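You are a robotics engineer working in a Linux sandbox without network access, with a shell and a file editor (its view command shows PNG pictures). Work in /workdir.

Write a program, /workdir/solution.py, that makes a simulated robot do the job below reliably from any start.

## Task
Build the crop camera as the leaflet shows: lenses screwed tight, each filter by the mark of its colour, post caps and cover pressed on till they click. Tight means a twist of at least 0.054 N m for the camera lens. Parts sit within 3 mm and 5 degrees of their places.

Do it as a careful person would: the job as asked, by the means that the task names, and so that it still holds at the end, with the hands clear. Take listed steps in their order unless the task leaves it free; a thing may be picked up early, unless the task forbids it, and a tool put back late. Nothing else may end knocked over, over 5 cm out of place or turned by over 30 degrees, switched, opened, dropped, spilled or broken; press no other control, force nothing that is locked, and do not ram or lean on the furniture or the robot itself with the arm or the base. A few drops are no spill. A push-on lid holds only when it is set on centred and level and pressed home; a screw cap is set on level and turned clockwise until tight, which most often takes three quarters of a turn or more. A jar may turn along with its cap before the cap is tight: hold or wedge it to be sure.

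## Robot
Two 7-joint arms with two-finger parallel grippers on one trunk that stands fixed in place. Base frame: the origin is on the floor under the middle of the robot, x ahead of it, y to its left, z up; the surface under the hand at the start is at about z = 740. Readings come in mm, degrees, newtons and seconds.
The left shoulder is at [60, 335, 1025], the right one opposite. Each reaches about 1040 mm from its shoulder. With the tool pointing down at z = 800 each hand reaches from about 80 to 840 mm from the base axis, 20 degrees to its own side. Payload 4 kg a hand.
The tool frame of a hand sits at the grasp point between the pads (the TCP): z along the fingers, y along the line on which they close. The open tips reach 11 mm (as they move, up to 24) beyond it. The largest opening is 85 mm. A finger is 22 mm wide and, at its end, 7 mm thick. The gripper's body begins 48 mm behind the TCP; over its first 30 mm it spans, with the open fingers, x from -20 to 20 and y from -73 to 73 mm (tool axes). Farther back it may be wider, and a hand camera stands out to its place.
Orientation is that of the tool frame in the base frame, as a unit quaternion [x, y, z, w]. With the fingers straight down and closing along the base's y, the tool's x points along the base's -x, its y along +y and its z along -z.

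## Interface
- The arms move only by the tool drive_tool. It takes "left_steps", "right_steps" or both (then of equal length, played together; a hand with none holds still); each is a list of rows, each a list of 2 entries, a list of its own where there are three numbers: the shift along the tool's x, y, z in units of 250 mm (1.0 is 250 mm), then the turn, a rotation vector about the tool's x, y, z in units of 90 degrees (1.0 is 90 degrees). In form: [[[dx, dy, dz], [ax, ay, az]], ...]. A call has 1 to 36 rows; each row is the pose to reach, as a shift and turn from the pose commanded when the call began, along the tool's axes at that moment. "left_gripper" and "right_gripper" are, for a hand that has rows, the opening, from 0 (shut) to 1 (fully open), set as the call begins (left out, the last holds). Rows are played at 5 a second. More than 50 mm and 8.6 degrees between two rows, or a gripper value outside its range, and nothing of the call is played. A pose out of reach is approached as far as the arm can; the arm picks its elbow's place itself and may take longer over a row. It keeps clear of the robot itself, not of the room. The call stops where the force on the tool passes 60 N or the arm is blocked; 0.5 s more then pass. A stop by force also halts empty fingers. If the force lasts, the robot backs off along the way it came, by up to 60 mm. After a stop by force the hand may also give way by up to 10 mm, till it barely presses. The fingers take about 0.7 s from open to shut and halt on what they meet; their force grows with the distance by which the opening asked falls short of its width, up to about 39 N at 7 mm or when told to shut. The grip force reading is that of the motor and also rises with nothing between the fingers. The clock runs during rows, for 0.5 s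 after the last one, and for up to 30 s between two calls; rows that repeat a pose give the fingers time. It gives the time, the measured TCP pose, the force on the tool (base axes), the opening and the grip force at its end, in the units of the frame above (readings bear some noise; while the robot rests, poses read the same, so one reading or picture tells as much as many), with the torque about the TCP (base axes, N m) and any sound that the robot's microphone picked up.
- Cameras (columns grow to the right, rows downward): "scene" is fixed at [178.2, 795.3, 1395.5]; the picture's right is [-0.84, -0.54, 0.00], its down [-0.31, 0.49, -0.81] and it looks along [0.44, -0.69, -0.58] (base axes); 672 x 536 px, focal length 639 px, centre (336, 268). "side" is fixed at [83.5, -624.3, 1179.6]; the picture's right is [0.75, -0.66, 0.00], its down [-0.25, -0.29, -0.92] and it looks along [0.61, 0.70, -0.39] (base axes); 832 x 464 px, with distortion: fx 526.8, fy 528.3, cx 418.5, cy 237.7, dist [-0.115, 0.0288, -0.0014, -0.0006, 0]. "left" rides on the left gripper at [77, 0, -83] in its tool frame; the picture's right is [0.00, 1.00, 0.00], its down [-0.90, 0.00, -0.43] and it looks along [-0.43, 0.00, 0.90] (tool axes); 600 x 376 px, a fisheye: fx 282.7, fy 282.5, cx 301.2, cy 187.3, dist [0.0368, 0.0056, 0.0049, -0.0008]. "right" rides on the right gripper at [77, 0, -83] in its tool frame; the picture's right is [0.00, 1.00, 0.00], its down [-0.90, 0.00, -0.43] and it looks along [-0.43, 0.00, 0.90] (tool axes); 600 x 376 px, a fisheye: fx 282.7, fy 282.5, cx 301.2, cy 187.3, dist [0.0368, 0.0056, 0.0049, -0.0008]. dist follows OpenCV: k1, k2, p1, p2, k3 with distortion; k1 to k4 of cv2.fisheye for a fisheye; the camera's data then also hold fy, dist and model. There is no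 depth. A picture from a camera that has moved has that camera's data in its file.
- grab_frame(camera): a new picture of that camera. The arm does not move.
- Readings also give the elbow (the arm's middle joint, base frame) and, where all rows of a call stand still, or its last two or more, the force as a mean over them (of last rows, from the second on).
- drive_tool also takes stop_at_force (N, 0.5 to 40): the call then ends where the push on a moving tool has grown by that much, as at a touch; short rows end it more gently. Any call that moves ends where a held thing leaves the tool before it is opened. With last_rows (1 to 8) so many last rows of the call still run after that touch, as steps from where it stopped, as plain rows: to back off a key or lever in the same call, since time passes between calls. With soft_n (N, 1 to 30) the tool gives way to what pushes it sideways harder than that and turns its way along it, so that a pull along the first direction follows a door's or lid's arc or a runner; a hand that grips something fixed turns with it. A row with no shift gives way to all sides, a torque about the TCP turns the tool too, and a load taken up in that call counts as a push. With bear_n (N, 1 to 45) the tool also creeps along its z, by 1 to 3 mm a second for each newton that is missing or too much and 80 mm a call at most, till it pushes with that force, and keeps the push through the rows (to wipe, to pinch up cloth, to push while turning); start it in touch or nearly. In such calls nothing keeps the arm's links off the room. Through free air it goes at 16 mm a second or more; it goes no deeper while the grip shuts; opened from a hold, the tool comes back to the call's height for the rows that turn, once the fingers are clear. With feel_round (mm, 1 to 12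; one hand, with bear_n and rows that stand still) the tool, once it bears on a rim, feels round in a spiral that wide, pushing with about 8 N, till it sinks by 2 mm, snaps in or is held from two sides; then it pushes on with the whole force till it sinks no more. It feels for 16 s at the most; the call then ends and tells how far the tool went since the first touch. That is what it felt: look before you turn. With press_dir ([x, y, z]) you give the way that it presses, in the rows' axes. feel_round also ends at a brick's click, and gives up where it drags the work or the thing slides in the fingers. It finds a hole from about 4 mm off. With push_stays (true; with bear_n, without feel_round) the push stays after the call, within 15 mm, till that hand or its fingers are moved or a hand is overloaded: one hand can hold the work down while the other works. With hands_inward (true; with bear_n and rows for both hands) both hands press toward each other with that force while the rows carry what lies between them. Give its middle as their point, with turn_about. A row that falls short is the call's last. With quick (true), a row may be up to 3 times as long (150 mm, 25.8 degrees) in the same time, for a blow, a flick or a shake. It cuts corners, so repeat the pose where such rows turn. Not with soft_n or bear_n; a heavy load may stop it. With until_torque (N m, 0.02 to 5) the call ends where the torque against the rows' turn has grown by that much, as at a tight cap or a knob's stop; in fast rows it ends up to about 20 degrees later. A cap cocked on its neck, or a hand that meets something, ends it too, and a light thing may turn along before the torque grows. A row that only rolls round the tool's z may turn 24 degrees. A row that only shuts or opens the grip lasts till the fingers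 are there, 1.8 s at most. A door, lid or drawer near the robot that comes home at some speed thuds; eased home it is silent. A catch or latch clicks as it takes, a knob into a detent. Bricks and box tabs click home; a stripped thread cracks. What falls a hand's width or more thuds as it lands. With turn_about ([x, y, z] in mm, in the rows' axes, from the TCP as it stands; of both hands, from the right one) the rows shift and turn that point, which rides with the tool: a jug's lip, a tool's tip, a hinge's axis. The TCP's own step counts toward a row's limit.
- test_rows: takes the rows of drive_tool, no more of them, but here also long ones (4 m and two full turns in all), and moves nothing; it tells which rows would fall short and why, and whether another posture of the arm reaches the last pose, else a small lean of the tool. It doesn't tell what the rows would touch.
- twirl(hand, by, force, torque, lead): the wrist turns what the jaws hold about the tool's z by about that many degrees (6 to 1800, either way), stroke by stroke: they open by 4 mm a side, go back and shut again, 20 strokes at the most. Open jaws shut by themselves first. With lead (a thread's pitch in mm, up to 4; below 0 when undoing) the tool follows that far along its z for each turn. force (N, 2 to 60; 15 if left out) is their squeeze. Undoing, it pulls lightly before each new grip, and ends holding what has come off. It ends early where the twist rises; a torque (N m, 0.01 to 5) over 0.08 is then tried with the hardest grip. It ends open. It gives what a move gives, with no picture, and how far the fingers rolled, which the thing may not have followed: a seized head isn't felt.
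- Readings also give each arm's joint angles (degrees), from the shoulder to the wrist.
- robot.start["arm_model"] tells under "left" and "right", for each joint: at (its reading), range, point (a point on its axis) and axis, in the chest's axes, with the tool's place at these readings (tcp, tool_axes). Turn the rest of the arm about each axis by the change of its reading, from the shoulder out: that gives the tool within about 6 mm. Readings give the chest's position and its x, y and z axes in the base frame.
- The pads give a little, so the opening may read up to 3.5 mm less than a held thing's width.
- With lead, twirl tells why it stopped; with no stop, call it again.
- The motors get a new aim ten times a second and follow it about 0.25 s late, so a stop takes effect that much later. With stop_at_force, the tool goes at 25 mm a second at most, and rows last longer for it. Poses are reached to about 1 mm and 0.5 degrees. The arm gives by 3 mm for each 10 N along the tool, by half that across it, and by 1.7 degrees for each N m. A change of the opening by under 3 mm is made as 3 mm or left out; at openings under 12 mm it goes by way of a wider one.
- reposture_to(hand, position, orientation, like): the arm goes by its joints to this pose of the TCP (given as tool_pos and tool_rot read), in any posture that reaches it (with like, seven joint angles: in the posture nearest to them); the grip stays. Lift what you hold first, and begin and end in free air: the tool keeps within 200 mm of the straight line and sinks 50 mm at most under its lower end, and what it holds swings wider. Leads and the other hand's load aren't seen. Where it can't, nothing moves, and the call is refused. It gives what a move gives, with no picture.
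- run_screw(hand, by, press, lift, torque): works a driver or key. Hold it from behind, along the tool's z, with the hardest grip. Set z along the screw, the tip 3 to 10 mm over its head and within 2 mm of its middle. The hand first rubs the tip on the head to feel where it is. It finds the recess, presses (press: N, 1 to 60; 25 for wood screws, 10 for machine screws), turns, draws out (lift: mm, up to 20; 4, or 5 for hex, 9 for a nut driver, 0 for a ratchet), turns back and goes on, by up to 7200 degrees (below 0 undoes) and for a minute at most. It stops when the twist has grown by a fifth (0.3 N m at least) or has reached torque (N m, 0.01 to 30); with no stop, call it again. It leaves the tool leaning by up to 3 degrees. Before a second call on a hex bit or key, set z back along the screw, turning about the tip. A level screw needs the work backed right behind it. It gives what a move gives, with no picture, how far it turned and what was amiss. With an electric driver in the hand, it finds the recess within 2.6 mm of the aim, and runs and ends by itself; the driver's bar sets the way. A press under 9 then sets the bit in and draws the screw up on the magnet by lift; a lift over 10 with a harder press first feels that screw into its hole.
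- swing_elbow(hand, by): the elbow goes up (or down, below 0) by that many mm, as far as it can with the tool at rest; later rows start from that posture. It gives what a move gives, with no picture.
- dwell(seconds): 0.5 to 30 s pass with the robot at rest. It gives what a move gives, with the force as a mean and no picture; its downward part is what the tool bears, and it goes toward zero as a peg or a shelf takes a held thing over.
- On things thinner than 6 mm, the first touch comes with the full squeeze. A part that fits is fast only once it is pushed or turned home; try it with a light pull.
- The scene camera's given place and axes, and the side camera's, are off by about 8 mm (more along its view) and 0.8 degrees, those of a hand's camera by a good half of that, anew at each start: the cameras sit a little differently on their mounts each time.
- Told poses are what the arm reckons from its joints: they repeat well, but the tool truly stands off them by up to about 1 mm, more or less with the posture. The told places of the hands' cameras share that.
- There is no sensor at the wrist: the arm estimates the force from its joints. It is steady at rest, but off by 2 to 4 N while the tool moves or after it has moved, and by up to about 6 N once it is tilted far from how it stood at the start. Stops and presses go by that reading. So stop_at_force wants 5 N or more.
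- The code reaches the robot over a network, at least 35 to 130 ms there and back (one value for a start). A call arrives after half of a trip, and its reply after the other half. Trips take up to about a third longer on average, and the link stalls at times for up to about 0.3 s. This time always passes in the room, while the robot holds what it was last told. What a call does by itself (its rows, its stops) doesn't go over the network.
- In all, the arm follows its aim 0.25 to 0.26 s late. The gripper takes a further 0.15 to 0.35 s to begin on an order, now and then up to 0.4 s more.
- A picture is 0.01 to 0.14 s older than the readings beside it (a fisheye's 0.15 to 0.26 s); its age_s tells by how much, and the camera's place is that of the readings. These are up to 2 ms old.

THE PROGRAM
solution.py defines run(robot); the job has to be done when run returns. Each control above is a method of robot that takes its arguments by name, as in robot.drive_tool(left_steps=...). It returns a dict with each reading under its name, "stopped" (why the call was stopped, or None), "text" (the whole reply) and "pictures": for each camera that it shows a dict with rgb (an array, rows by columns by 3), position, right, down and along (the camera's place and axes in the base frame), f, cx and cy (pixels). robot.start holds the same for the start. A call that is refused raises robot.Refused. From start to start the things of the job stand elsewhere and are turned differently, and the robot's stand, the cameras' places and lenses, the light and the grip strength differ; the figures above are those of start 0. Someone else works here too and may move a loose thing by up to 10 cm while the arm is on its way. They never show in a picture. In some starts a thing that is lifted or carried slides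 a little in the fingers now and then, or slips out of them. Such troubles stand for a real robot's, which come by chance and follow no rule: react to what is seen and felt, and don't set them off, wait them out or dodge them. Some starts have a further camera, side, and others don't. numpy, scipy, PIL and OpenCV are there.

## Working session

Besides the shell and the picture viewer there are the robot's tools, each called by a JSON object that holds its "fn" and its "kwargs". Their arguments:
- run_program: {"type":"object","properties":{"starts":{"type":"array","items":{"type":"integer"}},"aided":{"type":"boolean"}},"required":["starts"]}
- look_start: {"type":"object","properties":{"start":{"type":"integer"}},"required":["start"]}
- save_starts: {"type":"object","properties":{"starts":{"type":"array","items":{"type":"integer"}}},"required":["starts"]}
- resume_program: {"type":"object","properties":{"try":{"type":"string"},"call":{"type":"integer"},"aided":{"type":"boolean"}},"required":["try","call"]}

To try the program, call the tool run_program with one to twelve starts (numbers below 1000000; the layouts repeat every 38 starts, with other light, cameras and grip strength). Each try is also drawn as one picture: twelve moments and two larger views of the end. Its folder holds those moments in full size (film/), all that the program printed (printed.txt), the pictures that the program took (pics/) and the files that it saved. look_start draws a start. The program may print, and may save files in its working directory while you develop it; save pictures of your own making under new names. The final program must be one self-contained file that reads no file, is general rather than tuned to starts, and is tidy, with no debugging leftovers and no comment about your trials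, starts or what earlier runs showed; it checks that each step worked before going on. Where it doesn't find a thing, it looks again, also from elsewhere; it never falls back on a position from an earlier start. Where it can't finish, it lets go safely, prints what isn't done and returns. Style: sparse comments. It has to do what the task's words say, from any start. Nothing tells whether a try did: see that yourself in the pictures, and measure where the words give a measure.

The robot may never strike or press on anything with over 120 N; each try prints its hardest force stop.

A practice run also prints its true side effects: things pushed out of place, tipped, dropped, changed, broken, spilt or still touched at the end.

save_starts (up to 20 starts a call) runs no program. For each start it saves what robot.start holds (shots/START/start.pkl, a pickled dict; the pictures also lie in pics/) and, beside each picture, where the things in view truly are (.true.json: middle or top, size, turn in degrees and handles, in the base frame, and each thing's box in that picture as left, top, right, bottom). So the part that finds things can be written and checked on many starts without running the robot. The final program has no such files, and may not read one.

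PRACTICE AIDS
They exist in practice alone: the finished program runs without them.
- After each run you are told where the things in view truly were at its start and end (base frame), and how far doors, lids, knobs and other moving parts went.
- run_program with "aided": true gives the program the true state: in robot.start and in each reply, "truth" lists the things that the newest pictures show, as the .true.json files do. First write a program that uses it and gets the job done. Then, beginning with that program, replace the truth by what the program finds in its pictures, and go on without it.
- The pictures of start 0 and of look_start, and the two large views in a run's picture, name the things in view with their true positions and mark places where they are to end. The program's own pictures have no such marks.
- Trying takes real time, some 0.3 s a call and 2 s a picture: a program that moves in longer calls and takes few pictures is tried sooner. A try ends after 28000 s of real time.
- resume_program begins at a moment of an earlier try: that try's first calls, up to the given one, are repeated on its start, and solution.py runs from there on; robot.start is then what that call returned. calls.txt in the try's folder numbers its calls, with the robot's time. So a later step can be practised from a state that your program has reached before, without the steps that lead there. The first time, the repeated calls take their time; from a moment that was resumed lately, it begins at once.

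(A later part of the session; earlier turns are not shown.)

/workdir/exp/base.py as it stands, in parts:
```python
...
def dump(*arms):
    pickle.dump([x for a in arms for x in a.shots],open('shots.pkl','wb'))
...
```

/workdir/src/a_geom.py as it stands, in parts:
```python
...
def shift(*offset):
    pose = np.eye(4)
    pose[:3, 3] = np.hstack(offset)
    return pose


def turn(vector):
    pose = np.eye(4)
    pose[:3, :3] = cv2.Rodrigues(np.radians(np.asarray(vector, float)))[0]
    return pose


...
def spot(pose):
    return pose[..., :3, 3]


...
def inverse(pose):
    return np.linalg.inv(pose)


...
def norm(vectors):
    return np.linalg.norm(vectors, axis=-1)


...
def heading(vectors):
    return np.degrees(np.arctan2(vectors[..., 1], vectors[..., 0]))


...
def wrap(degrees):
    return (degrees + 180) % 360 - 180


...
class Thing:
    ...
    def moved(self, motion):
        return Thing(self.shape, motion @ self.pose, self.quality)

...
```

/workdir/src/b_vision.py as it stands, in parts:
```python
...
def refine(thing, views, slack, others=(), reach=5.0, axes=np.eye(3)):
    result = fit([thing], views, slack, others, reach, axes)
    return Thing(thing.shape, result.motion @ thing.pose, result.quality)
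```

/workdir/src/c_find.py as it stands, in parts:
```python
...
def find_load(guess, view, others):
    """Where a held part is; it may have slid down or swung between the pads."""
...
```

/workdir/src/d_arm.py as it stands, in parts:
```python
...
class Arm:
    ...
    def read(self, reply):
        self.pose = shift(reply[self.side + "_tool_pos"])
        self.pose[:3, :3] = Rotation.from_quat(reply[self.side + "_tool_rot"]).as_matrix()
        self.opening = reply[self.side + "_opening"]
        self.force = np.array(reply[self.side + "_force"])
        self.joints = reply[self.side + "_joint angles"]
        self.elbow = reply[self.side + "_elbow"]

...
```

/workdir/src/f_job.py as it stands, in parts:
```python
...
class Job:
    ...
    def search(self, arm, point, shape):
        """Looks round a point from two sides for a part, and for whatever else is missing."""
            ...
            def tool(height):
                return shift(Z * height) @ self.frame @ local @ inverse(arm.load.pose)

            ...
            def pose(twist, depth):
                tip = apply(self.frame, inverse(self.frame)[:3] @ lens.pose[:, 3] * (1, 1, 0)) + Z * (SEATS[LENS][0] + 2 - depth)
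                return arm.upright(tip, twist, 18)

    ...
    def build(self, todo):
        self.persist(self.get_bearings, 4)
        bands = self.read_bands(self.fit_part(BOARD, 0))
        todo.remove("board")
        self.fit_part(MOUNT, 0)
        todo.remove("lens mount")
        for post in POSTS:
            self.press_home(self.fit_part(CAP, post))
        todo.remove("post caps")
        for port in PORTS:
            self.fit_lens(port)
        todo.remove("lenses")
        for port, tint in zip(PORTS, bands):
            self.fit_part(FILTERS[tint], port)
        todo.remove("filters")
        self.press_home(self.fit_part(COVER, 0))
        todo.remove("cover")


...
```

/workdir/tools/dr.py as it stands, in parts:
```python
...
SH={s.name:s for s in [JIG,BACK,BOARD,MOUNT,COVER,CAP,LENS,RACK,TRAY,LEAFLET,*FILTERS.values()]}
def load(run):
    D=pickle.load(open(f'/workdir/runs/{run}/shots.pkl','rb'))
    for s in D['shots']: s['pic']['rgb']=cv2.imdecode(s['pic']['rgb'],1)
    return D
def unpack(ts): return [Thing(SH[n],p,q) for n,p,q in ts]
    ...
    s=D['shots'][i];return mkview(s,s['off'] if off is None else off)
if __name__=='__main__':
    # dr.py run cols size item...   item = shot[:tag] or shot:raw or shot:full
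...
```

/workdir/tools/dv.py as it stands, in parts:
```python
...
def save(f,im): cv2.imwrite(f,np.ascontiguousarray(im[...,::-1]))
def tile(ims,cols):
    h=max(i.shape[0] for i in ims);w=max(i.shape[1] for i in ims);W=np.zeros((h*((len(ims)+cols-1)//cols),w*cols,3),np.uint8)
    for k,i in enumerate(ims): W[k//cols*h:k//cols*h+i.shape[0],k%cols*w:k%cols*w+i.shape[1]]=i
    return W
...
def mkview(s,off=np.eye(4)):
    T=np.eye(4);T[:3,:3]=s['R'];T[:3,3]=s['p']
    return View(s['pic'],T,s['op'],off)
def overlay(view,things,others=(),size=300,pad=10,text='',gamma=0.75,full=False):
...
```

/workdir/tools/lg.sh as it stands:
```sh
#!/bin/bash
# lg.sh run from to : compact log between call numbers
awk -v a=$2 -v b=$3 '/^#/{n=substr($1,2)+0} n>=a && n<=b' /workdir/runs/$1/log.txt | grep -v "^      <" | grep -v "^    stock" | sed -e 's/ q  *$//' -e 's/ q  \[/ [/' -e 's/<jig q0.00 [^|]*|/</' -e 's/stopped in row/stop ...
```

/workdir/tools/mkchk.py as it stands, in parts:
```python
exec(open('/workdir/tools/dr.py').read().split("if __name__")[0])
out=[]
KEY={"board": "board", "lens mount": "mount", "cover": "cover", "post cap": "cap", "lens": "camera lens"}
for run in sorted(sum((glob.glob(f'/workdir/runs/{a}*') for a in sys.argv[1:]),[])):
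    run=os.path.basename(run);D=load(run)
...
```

```bash
cd /workdir && bash tools/lg.sh 021_start32 29 43 150 | grep -v "evidence\|   work"; python3 - <<'EOF'
import re,glob,numpy as np,collections
for f in sorted(glob.glob('/workdir/runs/02[01]*/log.txt')):
    if 'start22' in f: continue
    tilt=0;o=[];cov=False
    for l in open(f):
        m=re.search(r'tilt (\d+) roll',l)
        if l.startswith('#') and m: tilt=int(m.group(1))
        m=re.match(r'\s+load <(cover) q([\d.]+) \S+ t(\d+) y(\S+) \| ERR (\S+) t(\d+) y(\S+)> change (\S+) S(\d+)',l)
        if m:
            n,q,t,y,e,tt,ty,ch,s=m.groups();e=np.array(e.split(','),float);cov=True
            o.append('S%s T%d q%s e%.1f t%s/%s'%(s,tilt,q[1:],np.linalg.norm(e),t,tt))
        if cov and l.startswith('    down'): o.append('d'+l.split()[1])
    if o: print(f.split('/')[-2][1:].replace('_start','s'),'; '.join(o)[:260])
EOF
```

```text
#29 78s l approach/travel 5 [535.2,100.1,797.9 yaw 81 tilt 8 roll 0] F -1,1,1 op 85.1 q 22,48,-14,84,22,54,53 e1308  
    update <board q0.68 535.0,103.8,745.2 t0 y81 | ERR -1.0,0.8,0.2 t0 y81> S13
    update <post cap q0.77 605.1,45.3,747.1 t0 y67 | ERR -0.9,0.3,0.1 t0 y30> S13
#31 80s l pick/grip 1 [535.3,100.3,798.2 yaw 81 tilt 8 roll 0] F -1,1,2 op 62.4   
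#32 81s l pick/move 2 [534.8,101.8,787.5 yaw 81 tilt 8 roll 0] F -2,1,1 op 62.4   
#33 83s l pick/creep 8 [534.6,101.2,765.4 yaw 81 tilt 8 roll 0] F -2,0,2 op 62.4   
#34 85s l pick/grip 1 [534.5,101.2,765.5 yaw 81 tilt 8 roll 0] F -2,0,2 op 43.2   
#35 86s l bring/pick 7 [534.8,101.6,803.4 yaw 81 tilt 8 roll 0] F -2,0,-1 op 43.2   
    load <board q0.70 534.9,104.3,783.1 t0 y81 | ERR -1.1,0.3,0.1 t0 y81> change -0.01,0.26,-0.01 S14
    goal 1.60 [709.2,2.6,790.8 yaw -90 tilt 8 roll 0] 
#37 91s l line_up/travel 20 [674.5,22.0,828.5 yaw -128 tilt 5 roll 3] F -0,0,-0 op 43.2 q 29,62,14,44,-18,73,-70 e1220  
#38 93s l line_up/travel 7 [709.5,2.7,833.2 yaw -90 tilt 8 roll 0] F -1,0,-0 op 43.2 q 27,70,19,26,-25,82,-108 e1169  
    load <board q0.66 709.9,-0.3,810.6 t0 y-90 | ERR -0.1,-0.3,0.6 t0 y-90> change 0.00,-0.03,2.36 S15
#40 95s l line_up/move 4 [709.7,4.0,820.7 yaw -90 tilt 8 roll -0] F -1,-0,1 op 43.2   
    load <board q0.66 709.9,1.1,798.1 t0 y-90 | ERR -0.1,-0.9,0.1 t0 y-90> change -0.02,-0.01,-0.03 S16
#42 96s l line_up/move 3 [709.2,3.2,818.1 yaw -90 tilt 8 roll -0] F -1,0,2 op 43.2   
#43 99s l set_in/creep 16 [702.4,1.1,799.8 yaw -90 tilt 8 roll -1] F -8,0,2 op 24.3   ['stop 12: force']
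    down 6.73 
20s10 S105 T6 q.54 e1.8 t6/0; S106 T1 q.55 e2.6 t1/6; S107 T0 q.55 e2.3 t0/6; d6.20; d-4.00
20s11 S110 T14 q.70 e0.7 t1/0; S111 T13 q.73 e0.8 t0/1; S114 T8 q.75 e1.1 t0/0; S115 T8 q.76 e1.8 t0/0; S116 T8 q.75 e1.1 t0/0; d7.56; d7.56; S117 T8 q.78 e1.3 t0/0; S118 T8 q.77 e1.8 t0/0; d0.31
20s14 S221 T14 q.55 e3.2 t4/0; S222 T18 q.62 e3.6 t3/4; S225 T1 q.70 e1.3 t0/0; S226 T1 q.75 e1.3 t0/1; S227 T1 q.73 e0.7 t0/0; d8.08; d-0.12
20s16 S102 T22 q.58 e1.6 t0/0; S103 T22 q.60 e1.7 t0/1; S104 T22 q.69 e1.5 t0/0; d-0.39
20s2 S133 T0 q.73 e1.9 t0/0; S134 T0 q.72 e1.6 t0/0; S135 T0 q.70 e2.2 t0/0; d0.58
20s5 S95 T22 q.75 e1.8 t0/0; S96 T22 q.82 e0.9 t0/0; S97 T22 q.81 e1.3 t0/0; d0.16
20s8 S108 T40 q.67 e0.6 t0/0; S109 T40 q.68 e0.6 t0/0; S110 T40 q.66 e0.5 t0/0; d-0.41
21s23 S91 T30 q.69 e1.5 t0/0; S92 T30 q.72 e0.4 t0/0; S93 T30 q.64 e0.5 t0/0; d-0.55
21s24 S95 T16 q.65 e1.2 t6/2; S96 T15 q.63 e1.0 t0/4; S97 T15 q.66 e1.1 t0/4; d-1.55
21s25 S113 T8 q.68 e1.1 t0/0; S114 T8 q.72 e2.1 t0/0; S115 T8 q.74 e1.5 t0/0; d0.20
21s27 S102 T0 q.72 e1.1 t0/0; S103 T0 q.72 e1.2 t0/0; S104 T0 q.71 e1.1 t0/0; d0.27
21s28 S110 T8 q.73 e0.9 t0/0; S111 T8 q.75 e0.9 t0/0; S112 T8 q.75 e0.8 t0/0; d-0.13
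21s30 S111 T12 q.72 e1.6 t0/0; S112 T12 q.72 e1.4 t0/0; S115 T0 q.72 e1.7 t0/0; S116 T0 q.70 e1.0 t0/0; S117 T0 q.68 e1.2 t0/0; d0.56
21s31 S101 T35 q.63 e2.4 t6/0; S102 T35 q.62 e2.3 t0/6; S103 T35 q.62 e2.2 t0/6; d4.90; d4.40
21s32 S122 T40 q.47 e2.4 t3/0; S123 T43 q.49 e3.4 t1/3; S124 T43 q.68 e5.0 t1/4; d22.19; d14.39
21s34 S125 T8 q.63 e1.3 t0/0; S126 T8 q.79 e1.2 t0/0; S127 T8 q.79 e1.6 t0/0; d-0.57
21s35 S99 T16 q.53 e1.0 t6/0; S100 T16 q.55 e1.7 t0/7; S101 T15 q.55 e1.6 t0/6; d18.82; d-2.08
21s36 S112 T0 q.74 e1.4 t0/0; S113 T0 q.68 e1.0 t0/0; S114 T0 q.70 e1.5 t0/0; d0.24
21s37 S131 T30 q.78 e0.7 t0/0; S132 T30 q.79 e0.3 t0/0; S133 T30 q.80 e0.5 t0/0; d-1.12
```

```bash
cd /workdir && export OMP_NUM_THREADS=1 OPENBLAS_NUM_THREADS=1 && cat > tools/mkload.py <<'EOF'
# first load pictures of long parts, with the pose known from the grasp -> exp/loads.pkl
exec(open('/workdir/tools/dr.py').read().split("if __name__")[0])
out=[];KEY={"board": "board", "lens mount": "mount", "cover": "cover"}
for run in sorted(sum((glob.glob(f'/workdir/runs/{a}*') for a in sys.argv[1:]),[])):
    run=os.path.basename(run);D=load(run)
    for d in D['draws']:
        if d['tag']!='load' or d['things'][0][0] not in KEY: continue
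        s=D['shots'][d['shot']];name,pose,q=d['things'][0];ts=[t for t in s['truth'] if KEY[name] in t['name']]
        if ts and ts[0]['tilt']<=1 and norm(spot(pose)-ts[0]['centre'])<9:
            t=ts[0];yaw=t['yaw']+180*(abs(wrap(t['yaw']-heading(pose[:,0])))>90)
            out.append(dict(id='%s:S%d'%(run[1:].replace('_start','s'),d['shot']),shot=s,name=name,pose=shift(np.array(t['centre'])-Z*4.7*(name=='board'))@turn(Z*yaw),others=d['others']))
pickle.dump(out,open('/workdir/exp/loads.pkl','wb'));print(len(out))
EOF
cat > tools/bl.py <<'EOF'
exec(open('/workdir/tools/dr.py').read().split("if __name__")[0])
C=pickle.load(open('/workdir/exp/loads.pkl','rb'));ims=[];R={}
for k,c in enumerate(C):
    if sys.argv[1:] and c['id'] not in sys.argv: continue
    v=mkview(c['shot'],c['shot']['off']);th=Thing(SH[c['name']],c['pose']);others=unpack(c['others']);pads=v.tool@shift(Z*18)
    for kind,m in(('still',np.eye(4)),('slid',shift(Z*5)),('swung',pads@turn(Y*8*(-1)**k)@inverse(pads))):
        f=find_load(th.moved(m),v,others)
        if f.quality<=0.3: f=Thing(th.shape,m@th.pose,f.quality)
        R.setdefault((c['name'],kind),[]).append((norm(f.hull-th.hull).max(),f.quality,c['id']))
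        if kind=='still' and sys.argv[1:]:
            g=refine(th,[v],np.ones(6)*0.3,others,2);ims.append(overlay(v,[g],others,size=(600,376),full=True,text='%s q%.2f/%.2f'%(c['id'],g.quality,f.quality)))
for k,L in sorted(R.items()):
    L.sort(reverse=True);print(k,len(L),'err',np.percentile([x[0] for x in L],[50,80,95]).round(1),'q',np.percentile([x[1] for x in L],[0,10,50]).round(2),'; '.join('%.1f q%.2f %s'%x for x in L[:5]))
if ims: save('/workdir/v/a.png',tile(ims,3))
EOF
python3 tools/mkload.py 019 020 021; python3 tools/bl.py; python3 tools/bl.py 20s10:S105 21s35:S99 21s31:S101 20s14:S221 21s32:S122 21s27:S102 >/dev/null
```

```text
199
('board', 'slid') 73 err [1.4 1.7 2.2] q [0.48 0.57 0.67] 4.7 q0.50 20s33:S15; 3.9 q0.48 21s34:S16; 3.0 q0.76 21s25:S18; 2.4 q0.64 20s16:S16; 2.1 q0.72 21s31:S15
('board', 'still') 73 err [1.1 1.6 1.9] q [0.51 0.58 0.68] 2.7 q0.77 21s25:S18; 2.3 q0.65 20s16:S16; 2.2 q0.71 21s31:S15; 1.9 q0.56 21s32:S22; 1.8 q0.72 21s31:S16
('board', 'swung') 73 err [1.3 1.7 2.5] q [0.46 0.56 0.67] 4.5 q0.50 20s33:S15; 3.9 q0.46 21s25:S19; 2.7 q0.77 21s25:S18; 2.7 q0.61 20s14:S15; 2.3 q0.65 20s16:S16
('cover', 'slid') 64 err [2.  2.5 4.2] q [0.45 0.62 0.71] 8.9 q0.65 21s32:S122; 7.7 q0.45 21s37:S133; 7.3 q0.52 19s12:S217; 4.4 q0.75 20s14:S221; 3.2 q0.62 19s19:S216
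('cover', 'still') 64 err [1.7 2.1 2.4] q [0.49 0.64 0.72] 6.6 q0.49 21s32:S122; 5.8 q0.52 20s14:S221; 2.7 q0.55 20s16:S102; 2.5 q0.70 19s26:S183; 2.4 q0.69 20s2:S135
('cover', 'swung') 64 err [1.8 2.2 5.6] q [0.35 0.6  0.71] 41.9 q0.50 19s12:S217; 21.1 q0.35 21s37:S131; 14.2 q0.69 21s32:S122; 5.9 q0.55 20s14:S221; 3.8 q0.48 21s37:S133
('lens mount', 'slid') 62 err [1.7 2.2 4.1] q [0.16 0.51 0.64] 5.2 q0.47 20s16:S21; 5.0 q0.16 20s1:S25; 4.2 q0.49 21s25:S32; 4.2 q0.77 20s1:S27; 3.8 q0.78 20s1:S26
('lens mount', 'still') 62 err [1.2 1.5 1.9] q [0.2  0.5  0.65] 3.5 q0.31 20s1:S26; 2.4 q0.69 19s9:S20; 2.2 q0.49 20s16:S22; 1.9 q0.49 20s16:S23; 1.9 q0.71 20s11:S27
('lens mount', 'swung') 62 err [1.5 2.4 7.7] q [0.11 0.49 0.64] 21.1 q0.11 20s1:S25; 21.1 q0.16 20s1:S26; 7.9 q0.49 20s1:S50; 7.7 q0.49 20s33:S22; 6.2 q0.45 20s16:S21
```

View /workdir/v/a.png

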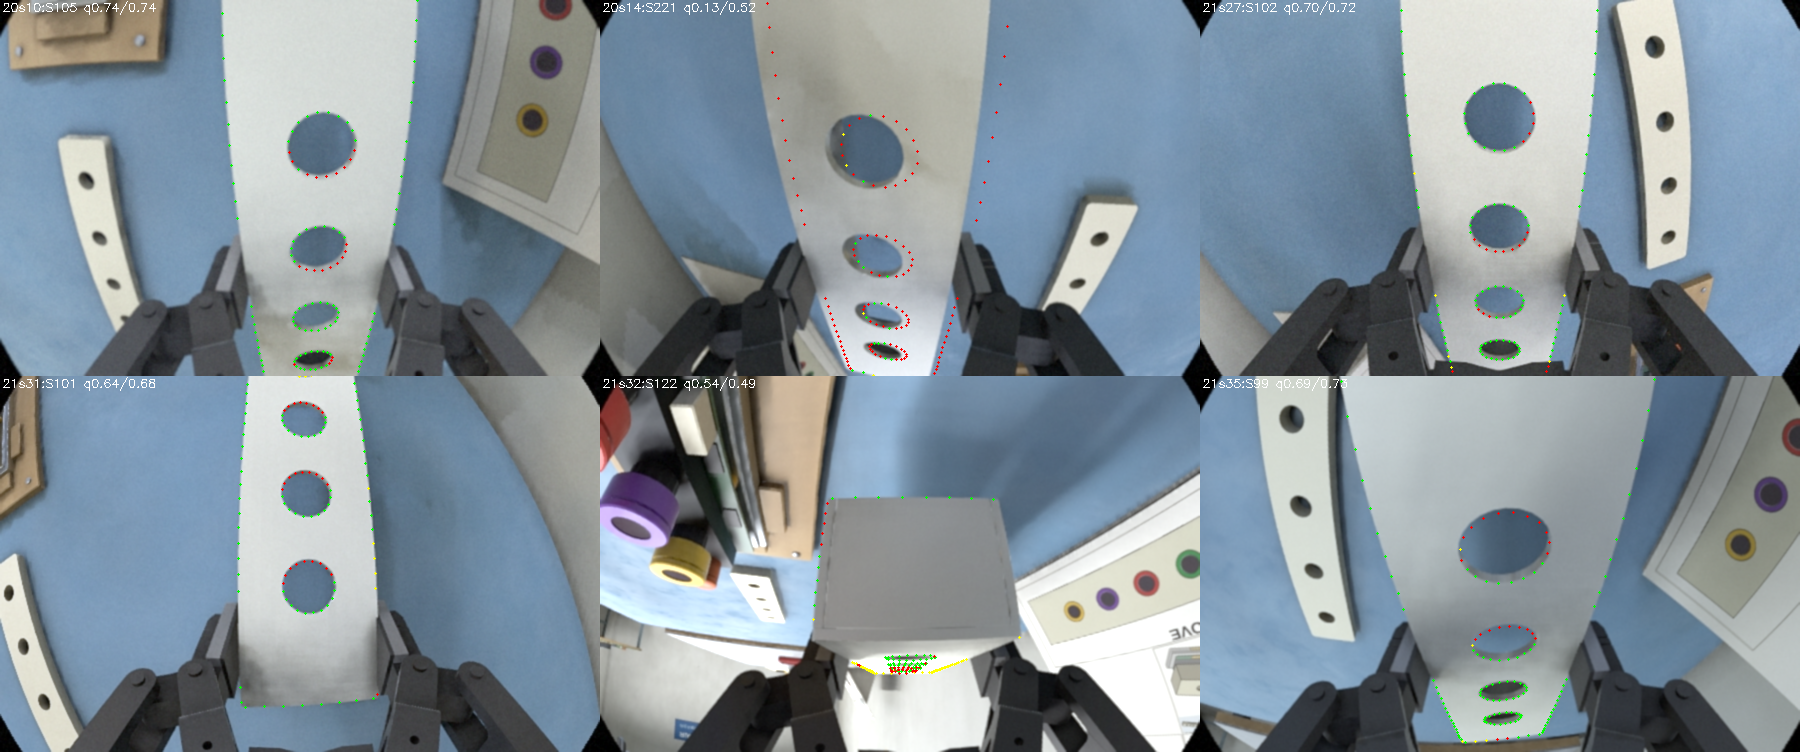

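```bash
cd /workdir; wc -l src/* solution.py; cat src/a_geom.py src/b_vision.py
```

```text
   303 src/a_geom.py
   180 src/b_vision.py
   371 src/c_find.py
   275 src/d_arm.py
   182 src/e_plan.py
   539 src/f_job.py
   159 src/z_dev.py
  2009 solution.py
  4018 total
"""Builds the crop camera: board, lens mount, post caps, lenses, filters, cover.

Lengths are in mm and angles in degrees; a pose is a 4 x 4 matrix in the base frame.
"""
from collections import namedtuple
from functools import lru_cache
from itertools import permutations, product

import cv2
import numpy as np
from scipy.optimize import least_squares
from scipy.spatial import ConvexHull
from scipy.spatial.transform import Rotation

TABLE = 740.0
X, Y, Z = np.eye(3)


class Trouble(Exception):
    """A step did not work out."""


# ---------------------------------------------------------------- poses

def shift(*offset):
    pose = np.eye(4)
    pose[:3, 3] = np.hstack(offset)
    return pose


def turn(vector):
    pose = np.eye(4)
    pose[:3, :3] = cv2.Rodrigues(np.radians(np.asarray(vector, float)))[0]
    return pose


def turn_of(pose):
    return Rotation.from_matrix(pose[:3, :3]).as_rotvec(degrees=True)


def spot(pose):
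    return pose[..., :3, 3]


def at(position, pose):
    pose = pose.copy()
    pose[..., :3, 3] = position
    return pose


def inverse(pose):
    return np.linalg.inv(pose)


def apply(pose, points):
    return points @ np.swapaxes(pose[..., :3, :3], -1, -2) + (
        spot(pose) if pose.ndim == 2 else spot(pose)[:, None])


def norm(vectors):
    return np.linalg.norm(vectors, axis=-1)


def unit(vectors):
    return vectors / (norm(vectors)[..., None] + 1e-12)


def heading(vectors):
    return np.degrees(np.arctan2(vectors[..., 1], vectors[..., 0]))


def angle(a, b):
    return np.degrees(np.arccos(np.clip((unit(a) * unit(b)).sum(-1), -1, 1)))


def wrap(degrees):
    return (degrees + 180) % 360 - 180


def swing(a, b):
    """The shortest turn that takes direction a to direction b."""
    return turn(unit(np.cross(a, b)) * angle(a, b))


def down(yaw, pitch=0.0, roll=0.0):
    """Tool pointing down; a positive pitch raises the side of the camera."""
    return turn(Z * yaw) @ turn(X * roll) @ turn(Y * (pitch + 180))


# ---------------------------------------------------------------- shapes

BLUE, DARK, GREY, WHITE, WOOD, GREEN, RED, PURPLE, YELLOW, ORANGE, OTHER = (1 << i for i in range(11))
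UNSEEN, ANY = 0, (1 << 11) - 1
# The tint of an outline against something of its own colour: any edge will do there.
MURKY = (1 << 12) - 1

Prism = namedtuple("Prism", "x y half_x half_y bottom top corner tint")


def box(length, width, bottom, top, tint, x=0.0, y=0.0, corner=1.0):
    return Prism(x, y, length / 2, width / 2, bottom, top, corner, tint)


def rod(diameter, bottom, top, tint, x=0.0, y=0.0):
    return box(diameter, diameter, bottom, top, tint, x, y, diameter / 2)


def support(prism, normals):
    core = np.array([prism.half_x, prism.half_y]) - prism.corner
    return np.array(prism[:2]) + np.sign(normals) * core + normals * prism.corner


@lru_cache(None)
def rim(prism, step):
    """Points round a prism and their outward normals."""
    if prism.corner == prism.half_x:
        count = 4 * max(3, round(prism.corner * 3 / step))
        angles = (np.arange(count) + 0.5) * 2 * np.pi / count
        normals = np.c_[np.cos(angles), np.sin(angles)]
        return support(prism, normals), normals
    half = np.array([prism.half_x, prism.half_y])
    points, normals = [], []
    for normal in np.array([[1.0, 0], [0, 1], [-1, 0], [0, -1]]):
        along = np.abs(normal[::-1]) * (half - prism.corner - step / 8)
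        count = max(3, round(2 * norm(along) / step))
        points.append(prism[:2] + normal * half + np.linspace(-1, 1, count)[:, None] * along)
        normals.append(np.tile(normal, (count, 1)))
    return np.vstack(points), np.vstack(normals)


def lifted(points, height):
    return np.c_[points, np.broadcast_to(height, len(points))]


class Shape:
    """Upright prisms in a part's own frame. Marks are flat patches, facing down if below the middle."""

    def __init__(self, name, solids, marks=(), step=5.0, creases=False, tint=None):
        self.name, self.solids, self.marks = name, solids, marks
        self.step, self.creases = step, creases
        self.table = np.array(solids, float)
        self.tint = tint or solids[0].tint
        self.length, self.width = 2 * self.table[:, 2:4].max(0)
        self.round = solids[0].corner == solids[0].half_x
        self.bottom, self.top = self.table[:, 4].min(), self.table[:, 5].max()
        self.hull = np.vstack([lifted(rim(s, 6.0)[0], z) for s in solids for z in (s.bottom, s.top)])
        self.radius = norm(self.hull).max()
        self.cloud = np.vstack([self.surface(s) for s in solids])

    @staticmethod
    def surface(prism, step=1.5):
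        span = lambda a, b: np.linspace(a, b, int((b - a) / step) + 2)
        grid = np.dstack(np.meshgrid(span(-prism.half_x, prism.half_x), span(-prism.half_y, prism.half_y)))
        beyond = np.abs(grid) - [prism.half_x, prism.half_y] + prism.corner
        face = grid[norm(np.maximum(beyond, 0)) <= prism.corner] + prism[:2]
        wall = [lifted(rim(prism, step)[0], z) for z in span(prism.bottom, prism.top)]
        return np.vstack([lifted(face, prism.bottom), lifted(face, prism.top)] + wall)

    def edges(self, eye):
        """Outline as seen from eye, as rows of point, tangent, outward direction and tint."""
        rows = [np.zeros((0, 10))]

        def add(points, height, normals, rise, tint):
            tangents = lifted(normals[:, ::-1] * [-1, 1], 0)
            rows.append(np.c_[lifted(points, height), tangents, lifted(normals, rise), np.full(len(points), tint)])

        for solid in (s for s in self.solids if s.tint):
            points, normals = rim(solid, self.step)
            facing = ((eye[:2] - points) * normals).sum(1) > 0
            for height, rise in ((solid.top, 1), (solid.bottom, -1)):
                seen = (eye[2] - height) * rise > 0
                outline = facing != seen
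                add(points[outline], height, normals[outline], rise, solid.tint)
                if self.creases and (eye[2] - height) * rise > 0.15 * norm(eye):
                    add(points[facing], height, normals[facing], 0, ANY)
            heights = np.arange(solid.bottom + 1.5, solid.top - 1, self.step * 0.6)
            for side in (1, -1) if facing.any() else ():
                point = np.array(solid[:2])
                for _ in range(3):
                    normal = unit(point - eye[:2])[::-1] * [-side, side]
                    point = support(solid, normal)
                rows.append(np.array([[*point, z, *Z, *normal, 0, solid.tint] for z in heights]).reshape(-1, 10))
        for mark in (m for m in self.marks if (eye[2] > m.top) == (m.top >= 0)):
            add(rim(mark, self.step)[0], mark.top, rim(mark, self.step)[1], 0, mark.tint)
        return np.vstack(rows)

    def depths(self, points):
        """How deep each point lies in each solid."""
        centres, halves, (bottom, top, corner) = self.table[:, :2], self.table[:, 2:4], self.table[:, 4:7].T
        beyond = abs(points[:, None, :2] - centres) - halves + corner[:, None]
        sideways = corner - norm(np.maximum(beyond, 0)) - np.minimum(beyond.max(2), 0)
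        return np.minimum(sideways, np.minimum(points[:, 2:] - bottom, top - points[:, 2:]))

    def entries(self, eye, points):
        """How far beyond each point its line of sight enters each solid (inf: it misses)."""
        x, y, half_x, half_y, bottom, top, corner, _ = self.table.T
        rays = unit(points - eye)[:, None] + 1e-9
        ends = (np.array([[x - half_x, y - half_y, bottom], [x + half_x, y + half_y, top]]).transpose(0, 2, 1)
                - eye)[:, None] / rays
        near, far = ends.min(0).max(2), ends.max(0).min(2)
        offset, flat = eye[:2] - np.c_[x, y], rays[..., :2]
        a, b = (flat ** 2).sum(2), (flat * offset).sum(2)
        root = np.sqrt(np.maximum(b * b - a * ((offset ** 2).sum(1) - corner ** 2), 0))
        near = np.where(corner == half_x, np.maximum(near, (-b - root) / a), near)
        far = np.where(corner == half_x, np.minimum(far, (-b + root) / a), far)
        return np.where((near < far) & (far > 0), near - norm(points - eye)[:, None], np.inf)


PORTS = (-57, -19, 19, 57)
POSTS = (-86, 86)
BANDS = {"green": GREEN, "red": RED, "purple": PURPLE, "yellow": YELLOW}
BRASS = WOOD | YELLOW | ORANGE
RUDDY = WOOD | RED | ORANGE
BLACK = DARK | GREY
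PALE = WHITE | GREY

JIG = Shape(
    "jig",
    [box(269.3, 109.4, -9, 0, WOOD)]
    + [box(38, 11, 0, 6, UNSEEN, x, y) for x in (-68, 68) for y in (-33, 33)]
    + [box(11, 48, 0, 6, UNSEEN, x) for x in (-109.5, 109.5)],
    [rod(5.7, 0, 1.5, PALE | BLUE | DARK, x, y) for x in (-124, 124) for y in (-44, 44)], 7.0)
BACK = Shape(
    "camera back",
    [box(206, 54, 0, 8, PALE | BLUE | DARK, corner=2), box(200, 48, 8, 11, UNSEEN)]
    + [rod(10, 11, 16, BRASS, x) for x in POSTS] + [rod(5, 16, 37, UNSEEN, x) for x in POSTS]
    + [rod(8, 11, 16, BRASS, x, y) for x in (-38, 38) for y in (-18, 18)] + [rod(3, 16, 20, UNSEEN, 38, -18)],
    step=6.0)
BOARD = Shape(
    "board",
    [box(188, 44, -0.8, 0.8, GREEN)] + [box(18, 7, 0.8, 10.2, PALE, 0, y, 0.2) for y in (-18.5, 18.5)]
    + [box(14, 6, 0.8, 2.5, UNSEEN, x, 18) for x in PORTS],
    [rod(6, 0, 0.8, ANY, x) for x in POSTS] + [box(8, 8, 0, 1.6, PALE, x, corner=0.2) for x in PORTS])
MOUNT = Shape(
    "lens mount", [box(188, 26, -5, 5, BLACK, corner=2)],
    [rod(12.5, 0, 5, ANY, x) for x in PORTS] + [rod(6, 0, 5, ANY, x) for x in POSTS], creases=True)
COVER = Shape(
    "cover", [box(206, 54, -21.5, 21.5, PALE)], [rod(20, 0, 21.5, ANY, x) for x in PORTS], 6.0, True)
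CAP = Shape("post cap", [rod(14.8, -7, 7, RUDDY)], [rod(5.5, 0, -7, ANY)], 3.0, True, ORANGE)
LENS = Shape(
    "lens", [rod(17.7, -5.5, 11.5, BLACK), rod(11, -11.5, -5.5, BLACK | WHITE)], [rod(12, 0, 11.5, ANY)], 3.0, True)
FILTERS = {tint: Shape(name + " filter", [rod(25, -6, 6, tint)], [rod(14, 0, 6, ANY)], 4.0, True)
           for name, tint in BANDS.items()}
RACK_HOLES = (-67.5, -22.5, 22.5, 67.5)
RACK = Shape("rack", [box(190, 36, -10, 0, PALE, corner=3)], [rod(12.5, 0, 0, ANY, x) for x in RACK_HOLES], 7.0)
TRAY = Shape("tray", [box(155, 146, -4, 0, WOOD)] + [box(10, 146, 0, 8, WOOD, x) for x in (-72.5, 72.5)], (), 8.0, True)
LEAFLET = Shape("leaflet", [box(420, 297, -3, 0, PALE, y=148.5)], step=12.0)
LEAN = 61

# Height of each part's middle over the jig's plate, as set down and once it is home.
SEATS = {BOARD: (16.8, 16.8), MOUNT: (23, 23), CAP: (36, 35), LENS: (36.5, 33.5), COVER: (31.5, 29.5),
         **dict.fromkeys(FILTERS.values(), (42, 42))}
# How far above its seat a part first meets what it goes onto.
LEAD = {BOARD: 21, MOUNT: 19, CAP: 8, LENS: 3, COVER: 42, **dict.fromkeys(FILTERS.values(), 9)}


class Thing:
    def __init__(self, shape, pose, quality=0.0):
        self.shape, self.pose, self.quality = shape, pose, quality
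        self.handled = False

    def moved(self, motion):
        return Thing(self.shape, motion @ self.pose, self.quality)

    @property
    def position(self):
        return spot(self.pose)

    @property
    def hull(self):
        return apply(self.pose, self.shape.hull)

    def near(self, other, gap):
        return norm(self.position - other.position) < self.shape.radius + other.shape.radius + gap

    def overlap(self, others):
        """How deep this would reach into any of the others."""
        cloud = apply(self.pose, self.shape.cloud[::7])
        return max((other.shape.depths(apply(inverse(other.pose), cloud)).max()
                    for other in others if other is not self and self.near(other, 0)), default=0)


def resting(shape, xy, attitude, floor=TABLE):
    return Thing(shape, at((*xy, floor - apply(at(0, attitude), shape.hull)[:, 2].min()), attitude))


def fingertip(opening):
    """How far the fingertips reach beyond the TCP."""
    return np.sqrt(57.5 ** 2 - (opening / 2 - 5.5) ** 2) - 33.3


def finger_blocks(opening):
    """Corners of the convex blocks that make up the fingers, in the tool frame."""
    gap, tip = opening / 2, fingertip(opening)
    profiles = (
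        (11, ((gap, tip), (gap + 7, tip), (gap + 7, tip - 39), (gap, tip - 39))),
        (8, ((gap + 7, tip - 7), (gap + 12, tip - 8), (gap + 17, tip - 42), (gap + 2, tip - 42))),
        (19.5, ((gap + 1, tip - 47), (gap + 8, tip - 43), (gap + 14, tip - 47), (20, -88), (4, -88))),
        (13.5, ((gap + 5, tip - 43), (gap + 25, tip - 45), (gap + 32, tip - 49),
                (64 + gap * 0.25, -75 - gap * 0.4), (50, -105), (10, -100))),
        (38, ((0, -72), (30, -72), (38, -90), (0, -90))))
    return [np.array([(x, side * y, z) for x in (-half, half) for y, z in profile])
            for half, profile in profiles for side in (-1, 1)]


# ---------------------------------------------------------------- pictures

CAMERA = shift(77, 0, -83) @ turn(Z * 90) @ turn(X * -25.5)


def project(lens, points):
    """Fisheye projection of points given in the camera frame."""
    radius = np.hypot(points[..., 0], points[..., 1]) + 1e-9
    theta = np.minimum(np.arctan2(radius, points[..., 2]), 1.6)
    scale = theta * np.polyval([*lens["dist"][::-1], 1], theta ** 2) / radius
    return points[..., :2] * scale[..., None] * (lens["f"], lens["fy"]) + (lens["cx"], lens["cy"])


def silhouette(lens, points, mask):
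    """Paints a convex body into the mask."""
    points = np.maximum(points, (-np.inf, -np.inf, 1))
    corners = points[cv2.convexHull(np.float32(points[:, :2] / points[:, 2:]), returnPoints=False)[:, 0]]
    outline = np.linspace(corners, np.roll(corners, -1, 0), 8, endpoint=False, axis=1).reshape(-1, 3)
    return cv2.fillPoly(mask, [np.round(project(lens, outline) * 4).astype(np.int32)], 1, shift=2)


def blind_area(lens, opening, offset):
    """The pixels that show the fingers or lie outside the image circle."""
    rows, columns = lens["rgb"].shape[:2]
    mask = cv2.circle(np.ones((rows, columns), np.uint8), (columns // 2, rows // 2), 312, 0, -1)
    for block in finger_blocks(opening):
        silhouette(lens, apply(inverse(CAMERA @ offset), block), mask)
    return mask


def chroma(rgb):
    level = rgb.mean(2)
    a = (rgb[..., 0] - rgb[..., 1]) / (level + 10)
    b = (rgb[..., 2] - (rgb[..., 0] + rgb[..., 1]) / 2) / (level + 10)
    return level, np.hypot(a, b), np.degrees(np.arctan2(b, a))


def classify(rgb):
    level, strength, hue = chroma(rgb)
    within = lambda low, high, least: ((hue - low) % 360 < high - low) & (strength > least) & (level > 28)
    rules = (
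        (within(150, 225, 0.25), GREEN), (within(35, 92, 0.33), PURPLE), (within(-35, 0, 0.4), RED),
        (within(-58, -35, 0.56), ORANGE), (within(-100, -58, 0.56), YELLOW), (within(-100, -30, 0.17), WOOD),
        (level < 48, DARK), (within(92, 150, 0.3) & (level > 58), BLUE), (within(92, 150, 0.2) & (level > 95), BLUE),
        (level > 122, WHITE), (strength < 0.5, GREY))
    return np.select(*zip(*rules), OTHER).astype(np.uint16)


def sample(image, pixels, smooth=False):
    grid = pixels.reshape(len(pixels), -1, 2).astype(np.float32)
    values = cv2.remap(image, grid, None, cv2.INTER_LINEAR if smooth else cv2.INTER_NEAREST)
    return values.reshape(pixels.shape[:-1] + image.shape[2:])


class View:
    """A hand camera's picture, balanced so that the table always has the same colour."""

    def __init__(self, picture, tool, opening, offset):
        self.picture, self.opening = picture, opening
        axes = Rotation.from_matrix(np.array([picture["right"], picture["down"], picture["along"]]).T)
        self.tool = at(spot(tool), turn(axes.as_rotvec(degrees=True)) @ inverse(CAMERA))
        self.told = self.tool @ CAMERA
        self.pose = self.told @ offset
        blind = cv2.dilate(blind_area(picture, opening, offset), np.ones((3, 3))) > 0
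        rgb = cv2.GaussianBlur(picture["rgb"].astype(np.float32), (0, 0), 0.7)
        level, strength, hue = chroma(rgb)
        table = (hue > 100) & (hue < 150) & (strength > 0.15) & (level > 55) & ~blind
        if table.sum() > 2000:
            rgb *= np.float32([90, 120, 150]) / np.median(rgb[table], 0)
        self.rgb = rgb
        self.labels = np.where(blind, UNSEEN, classify(rgb)).astype(np.uint16)

    def pixels(self, points):
        return project(self.picture, apply(inverse(self.pose), points))

    def share_seen(self, thing):
        return (sample(self.labels, self.pixels(thing.hull)) != UNSEEN).mean()

    def labels_without(self, things):
        mask = cv2.dilate(np.uint8(self.labels == UNSEEN), np.ones((5, 5)))
        for thing in things:
            silhouette(self.picture, apply(inverse(self.pose), thing.hull), mask)
        return np.where(cv2.dilate(mask, np.ones((5, 5))), UNSEEN, self.labels).astype(np.uint16)

    def outline(self, things, others):
        """The edges of things that should show in this picture."""
        eye, parts = spot(self.pose), []
        for thing in things:
            rows = thing.shape.edges(apply(inverse(thing.pose), eye))
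            rows[:, :9] = (rows[:, :9].reshape(-1, 3) @ thing.pose[:3, :3].T).reshape(-1, 9)
            parts.append(rows + np.r_[thing.position, np.zeros(7)])
        rows = np.vstack(parts)
        tints = rows[:, 9].astype(np.uint16)
        probes = rows[:, :3] + 0.3 * rows[:, 6:9]
        keep = sample(self.labels, self.pixels(probes)) != UNSEEN
        nearest, behind = np.full(len(rows), np.inf), np.zeros(len(rows), np.uint16)
        for thing in (*things, *others):
            local, own = inverse(thing.pose), np.uint16(thing.shape.table[:, 7])
            depth = thing.shape.entries(apply(local, eye), apply(local, probes))
            if thing in things:
                keep &= ~((tints[:, None] == own) & np.isfinite(depth)).any(1)
            behind = np.where(depth.min(1) < nearest, own[depth.argmin(1)], behind)
            nearest = np.minimum(nearest, depth.min(1))
        keep &= nearest > -1.2
        tints[(tints & behind > 0) & (tints != ANY)] = MURKY
        return rows[keep, :3], rows[keep, 3:6], rows[keep, 6:9], tints[keep]

    def find_edges(self, points, tangents, outward, tints, reach, nudge=0):
        """Looks across each expected edge for the real one: normals, offsets (px), found."""
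        pixels = self.pixels(points)
        along = unit(self.pixels(points + 0.1 * tangents) - pixels)
        normals = along[:, ::-1] * [-1, 1]
        normals *= np.sign(((self.pixels(points + 0.1 * outward) - pixels) * normals).sum(1))[:, None]
        steps = np.arange(-round(2 * reach) - 5, round(2 * reach) + 6) / 2
        line = (pixels + nudge)[:, None] + steps[:, None] * normals[:, None]
        profile = sum(sample(self.rgb, line + k * along[:, None], True) for k in (-1, 0, 1)) / 3
        contrast = norm(profile[:, 4:-2] - profile[:, 2:-4])
        labels = sample(self.labels, line)
        fitting = (tints >= ANY)[:, None] & (labels[:, :-6] != UNSEEN)
        for wanted in (tints, tints & (DARK | RED | ORANGE)):
            member = (labels & wanted[:, None]) > 0
            fitting |= (member[:, :-6] | member[:, 1:-5]) & ~(member[:, 6:] & member[:, 5:-1])
        fitting &= labels[:, 6:] != UNSEEN
        steps = steps[3:-3]
        peak = (contrast >= np.roll(contrast, 1, 1)) & (contrast >= np.roll(contrast, -1, 1))
        merit = contrast * peak * np.where(fitting, 1, 0.25) * (1 - 0.6 * (steps / steps[-1]) ** 2)
        row, best = np.arange(len(points)), merit[:, 1:-1].argmax(1) + 1
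        a, b, c = (contrast[row, best + k] for k in (-1, 0, 1))
        offsets = steps[best] + 0.25 * np.clip((a - c) / np.minimum(a - 2 * b + c, -1e-6), -1, 1)
        trust = np.where(fitting[row, best], 1, 0.3) * peak[row, best] * np.clip((b - 3) / 8, 0, 1)
        return normals, offsets, trust


Fit = namedtuple("Fit", "motion quality count information")


def fit(things, views, slack, others=(), reach=5.0, axes=np.eye(3)):
    """Moves things together onto the edges in the pictures.

    slack is the doubt about their pose: three shifts and three turns along axes. Further unknowns are how far
    outlines seem to swell in the light at hand, and how many pixels each picture is out of line with the first.
    """
    others = [other for other in others if other not in things and other.near(things[0], 40)]
    pivot = shift(things[0].position)
    prior = np.diag(1 / np.square([*slack, 0.3, 0.01, 0.01] + [0.6, 0.6] * (len(views) - 1)))
    state, motion = np.zeros(len(prior)), np.eye(4)
    for span in reach * np.array([1, 0.7, 0.45, 0.25, 0.1, 0.1]):
        moved = [thing.moved(motion) for thing in things]
        rows = [np.zeros((0, len(state) + 4))]
        for view, nudge, which in zip(views, state[7:].reshape(-1, 2), np.eye(len(views))):
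            points, tangents, outward, tints = view.outline(moved, others)
            if len(points):
                width = max(1.5, span * view.picture["f"] / np.median(norm(points - spot(view.pose))))
                normals, offsets, trust = view.find_edges(points, tangents, outward, tints, width, nudge)
                slope = np.stack([((view.pixels(points + 0.1 * e) - view.pixels(points - 0.1 * e)) * normals).sum(1)
                                  for e in (X, Y, Z)], 1) / 0.2
                lever = np.radians(np.cross(points - moved[0].position, slope))
                swell = tints != ANY
                lengths = norm(np.cross(tangents, unit(points - spot(view.pose))))
                rows.append(np.c_[slope @ axes, lever @ axes, swell, np.kron(which, normals),
                                  offsets - swell * state[6], trust * lengths, lengths, np.full(len(points), width)])
        rows = np.vstack(rows)
        jacobian, (offsets, trust, lengths, width) = rows[:, :-4], rows[:, -4:].T
        step = np.zeros(len(state))
        for scale in (1, 0.6, 0.4, 0.4):
            weight = 2 * trust / (1 + ((offsets - jacobian @ step) / (scale * width)) ** 2) ** 2
            information = jacobian.T @ (jacobian * weight[:, None])
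            step = np.linalg.solve(information + prior, jacobian.T @ (weight * offsets) - prior @ state)
        state += step
        motion = shift(axes @ state[:3]) @ pivot @ turn(axes @ state[3:6]) @ inverse(pivot)
    undue_swell = state[6] - np.clip(state[6], -0.5, 0.5)
    agreement = trust * np.exp(-0.5 * ((offsets - jacobian @ step + undue_swell * jacobian[:, 6]) / 0.7) ** 2)
    return Fit(motion, agreement.sum() / (lengths.sum() + 5), len(rows), information[:7, :7])


def refine(thing, views, slack, others=(), reach=5.0, axes=np.eye(3)):
    result = fit([thing], views, slack, others, reach, axes)
    return Thing(thing.shape, result.motion @ thing.pose, result.quality)
```

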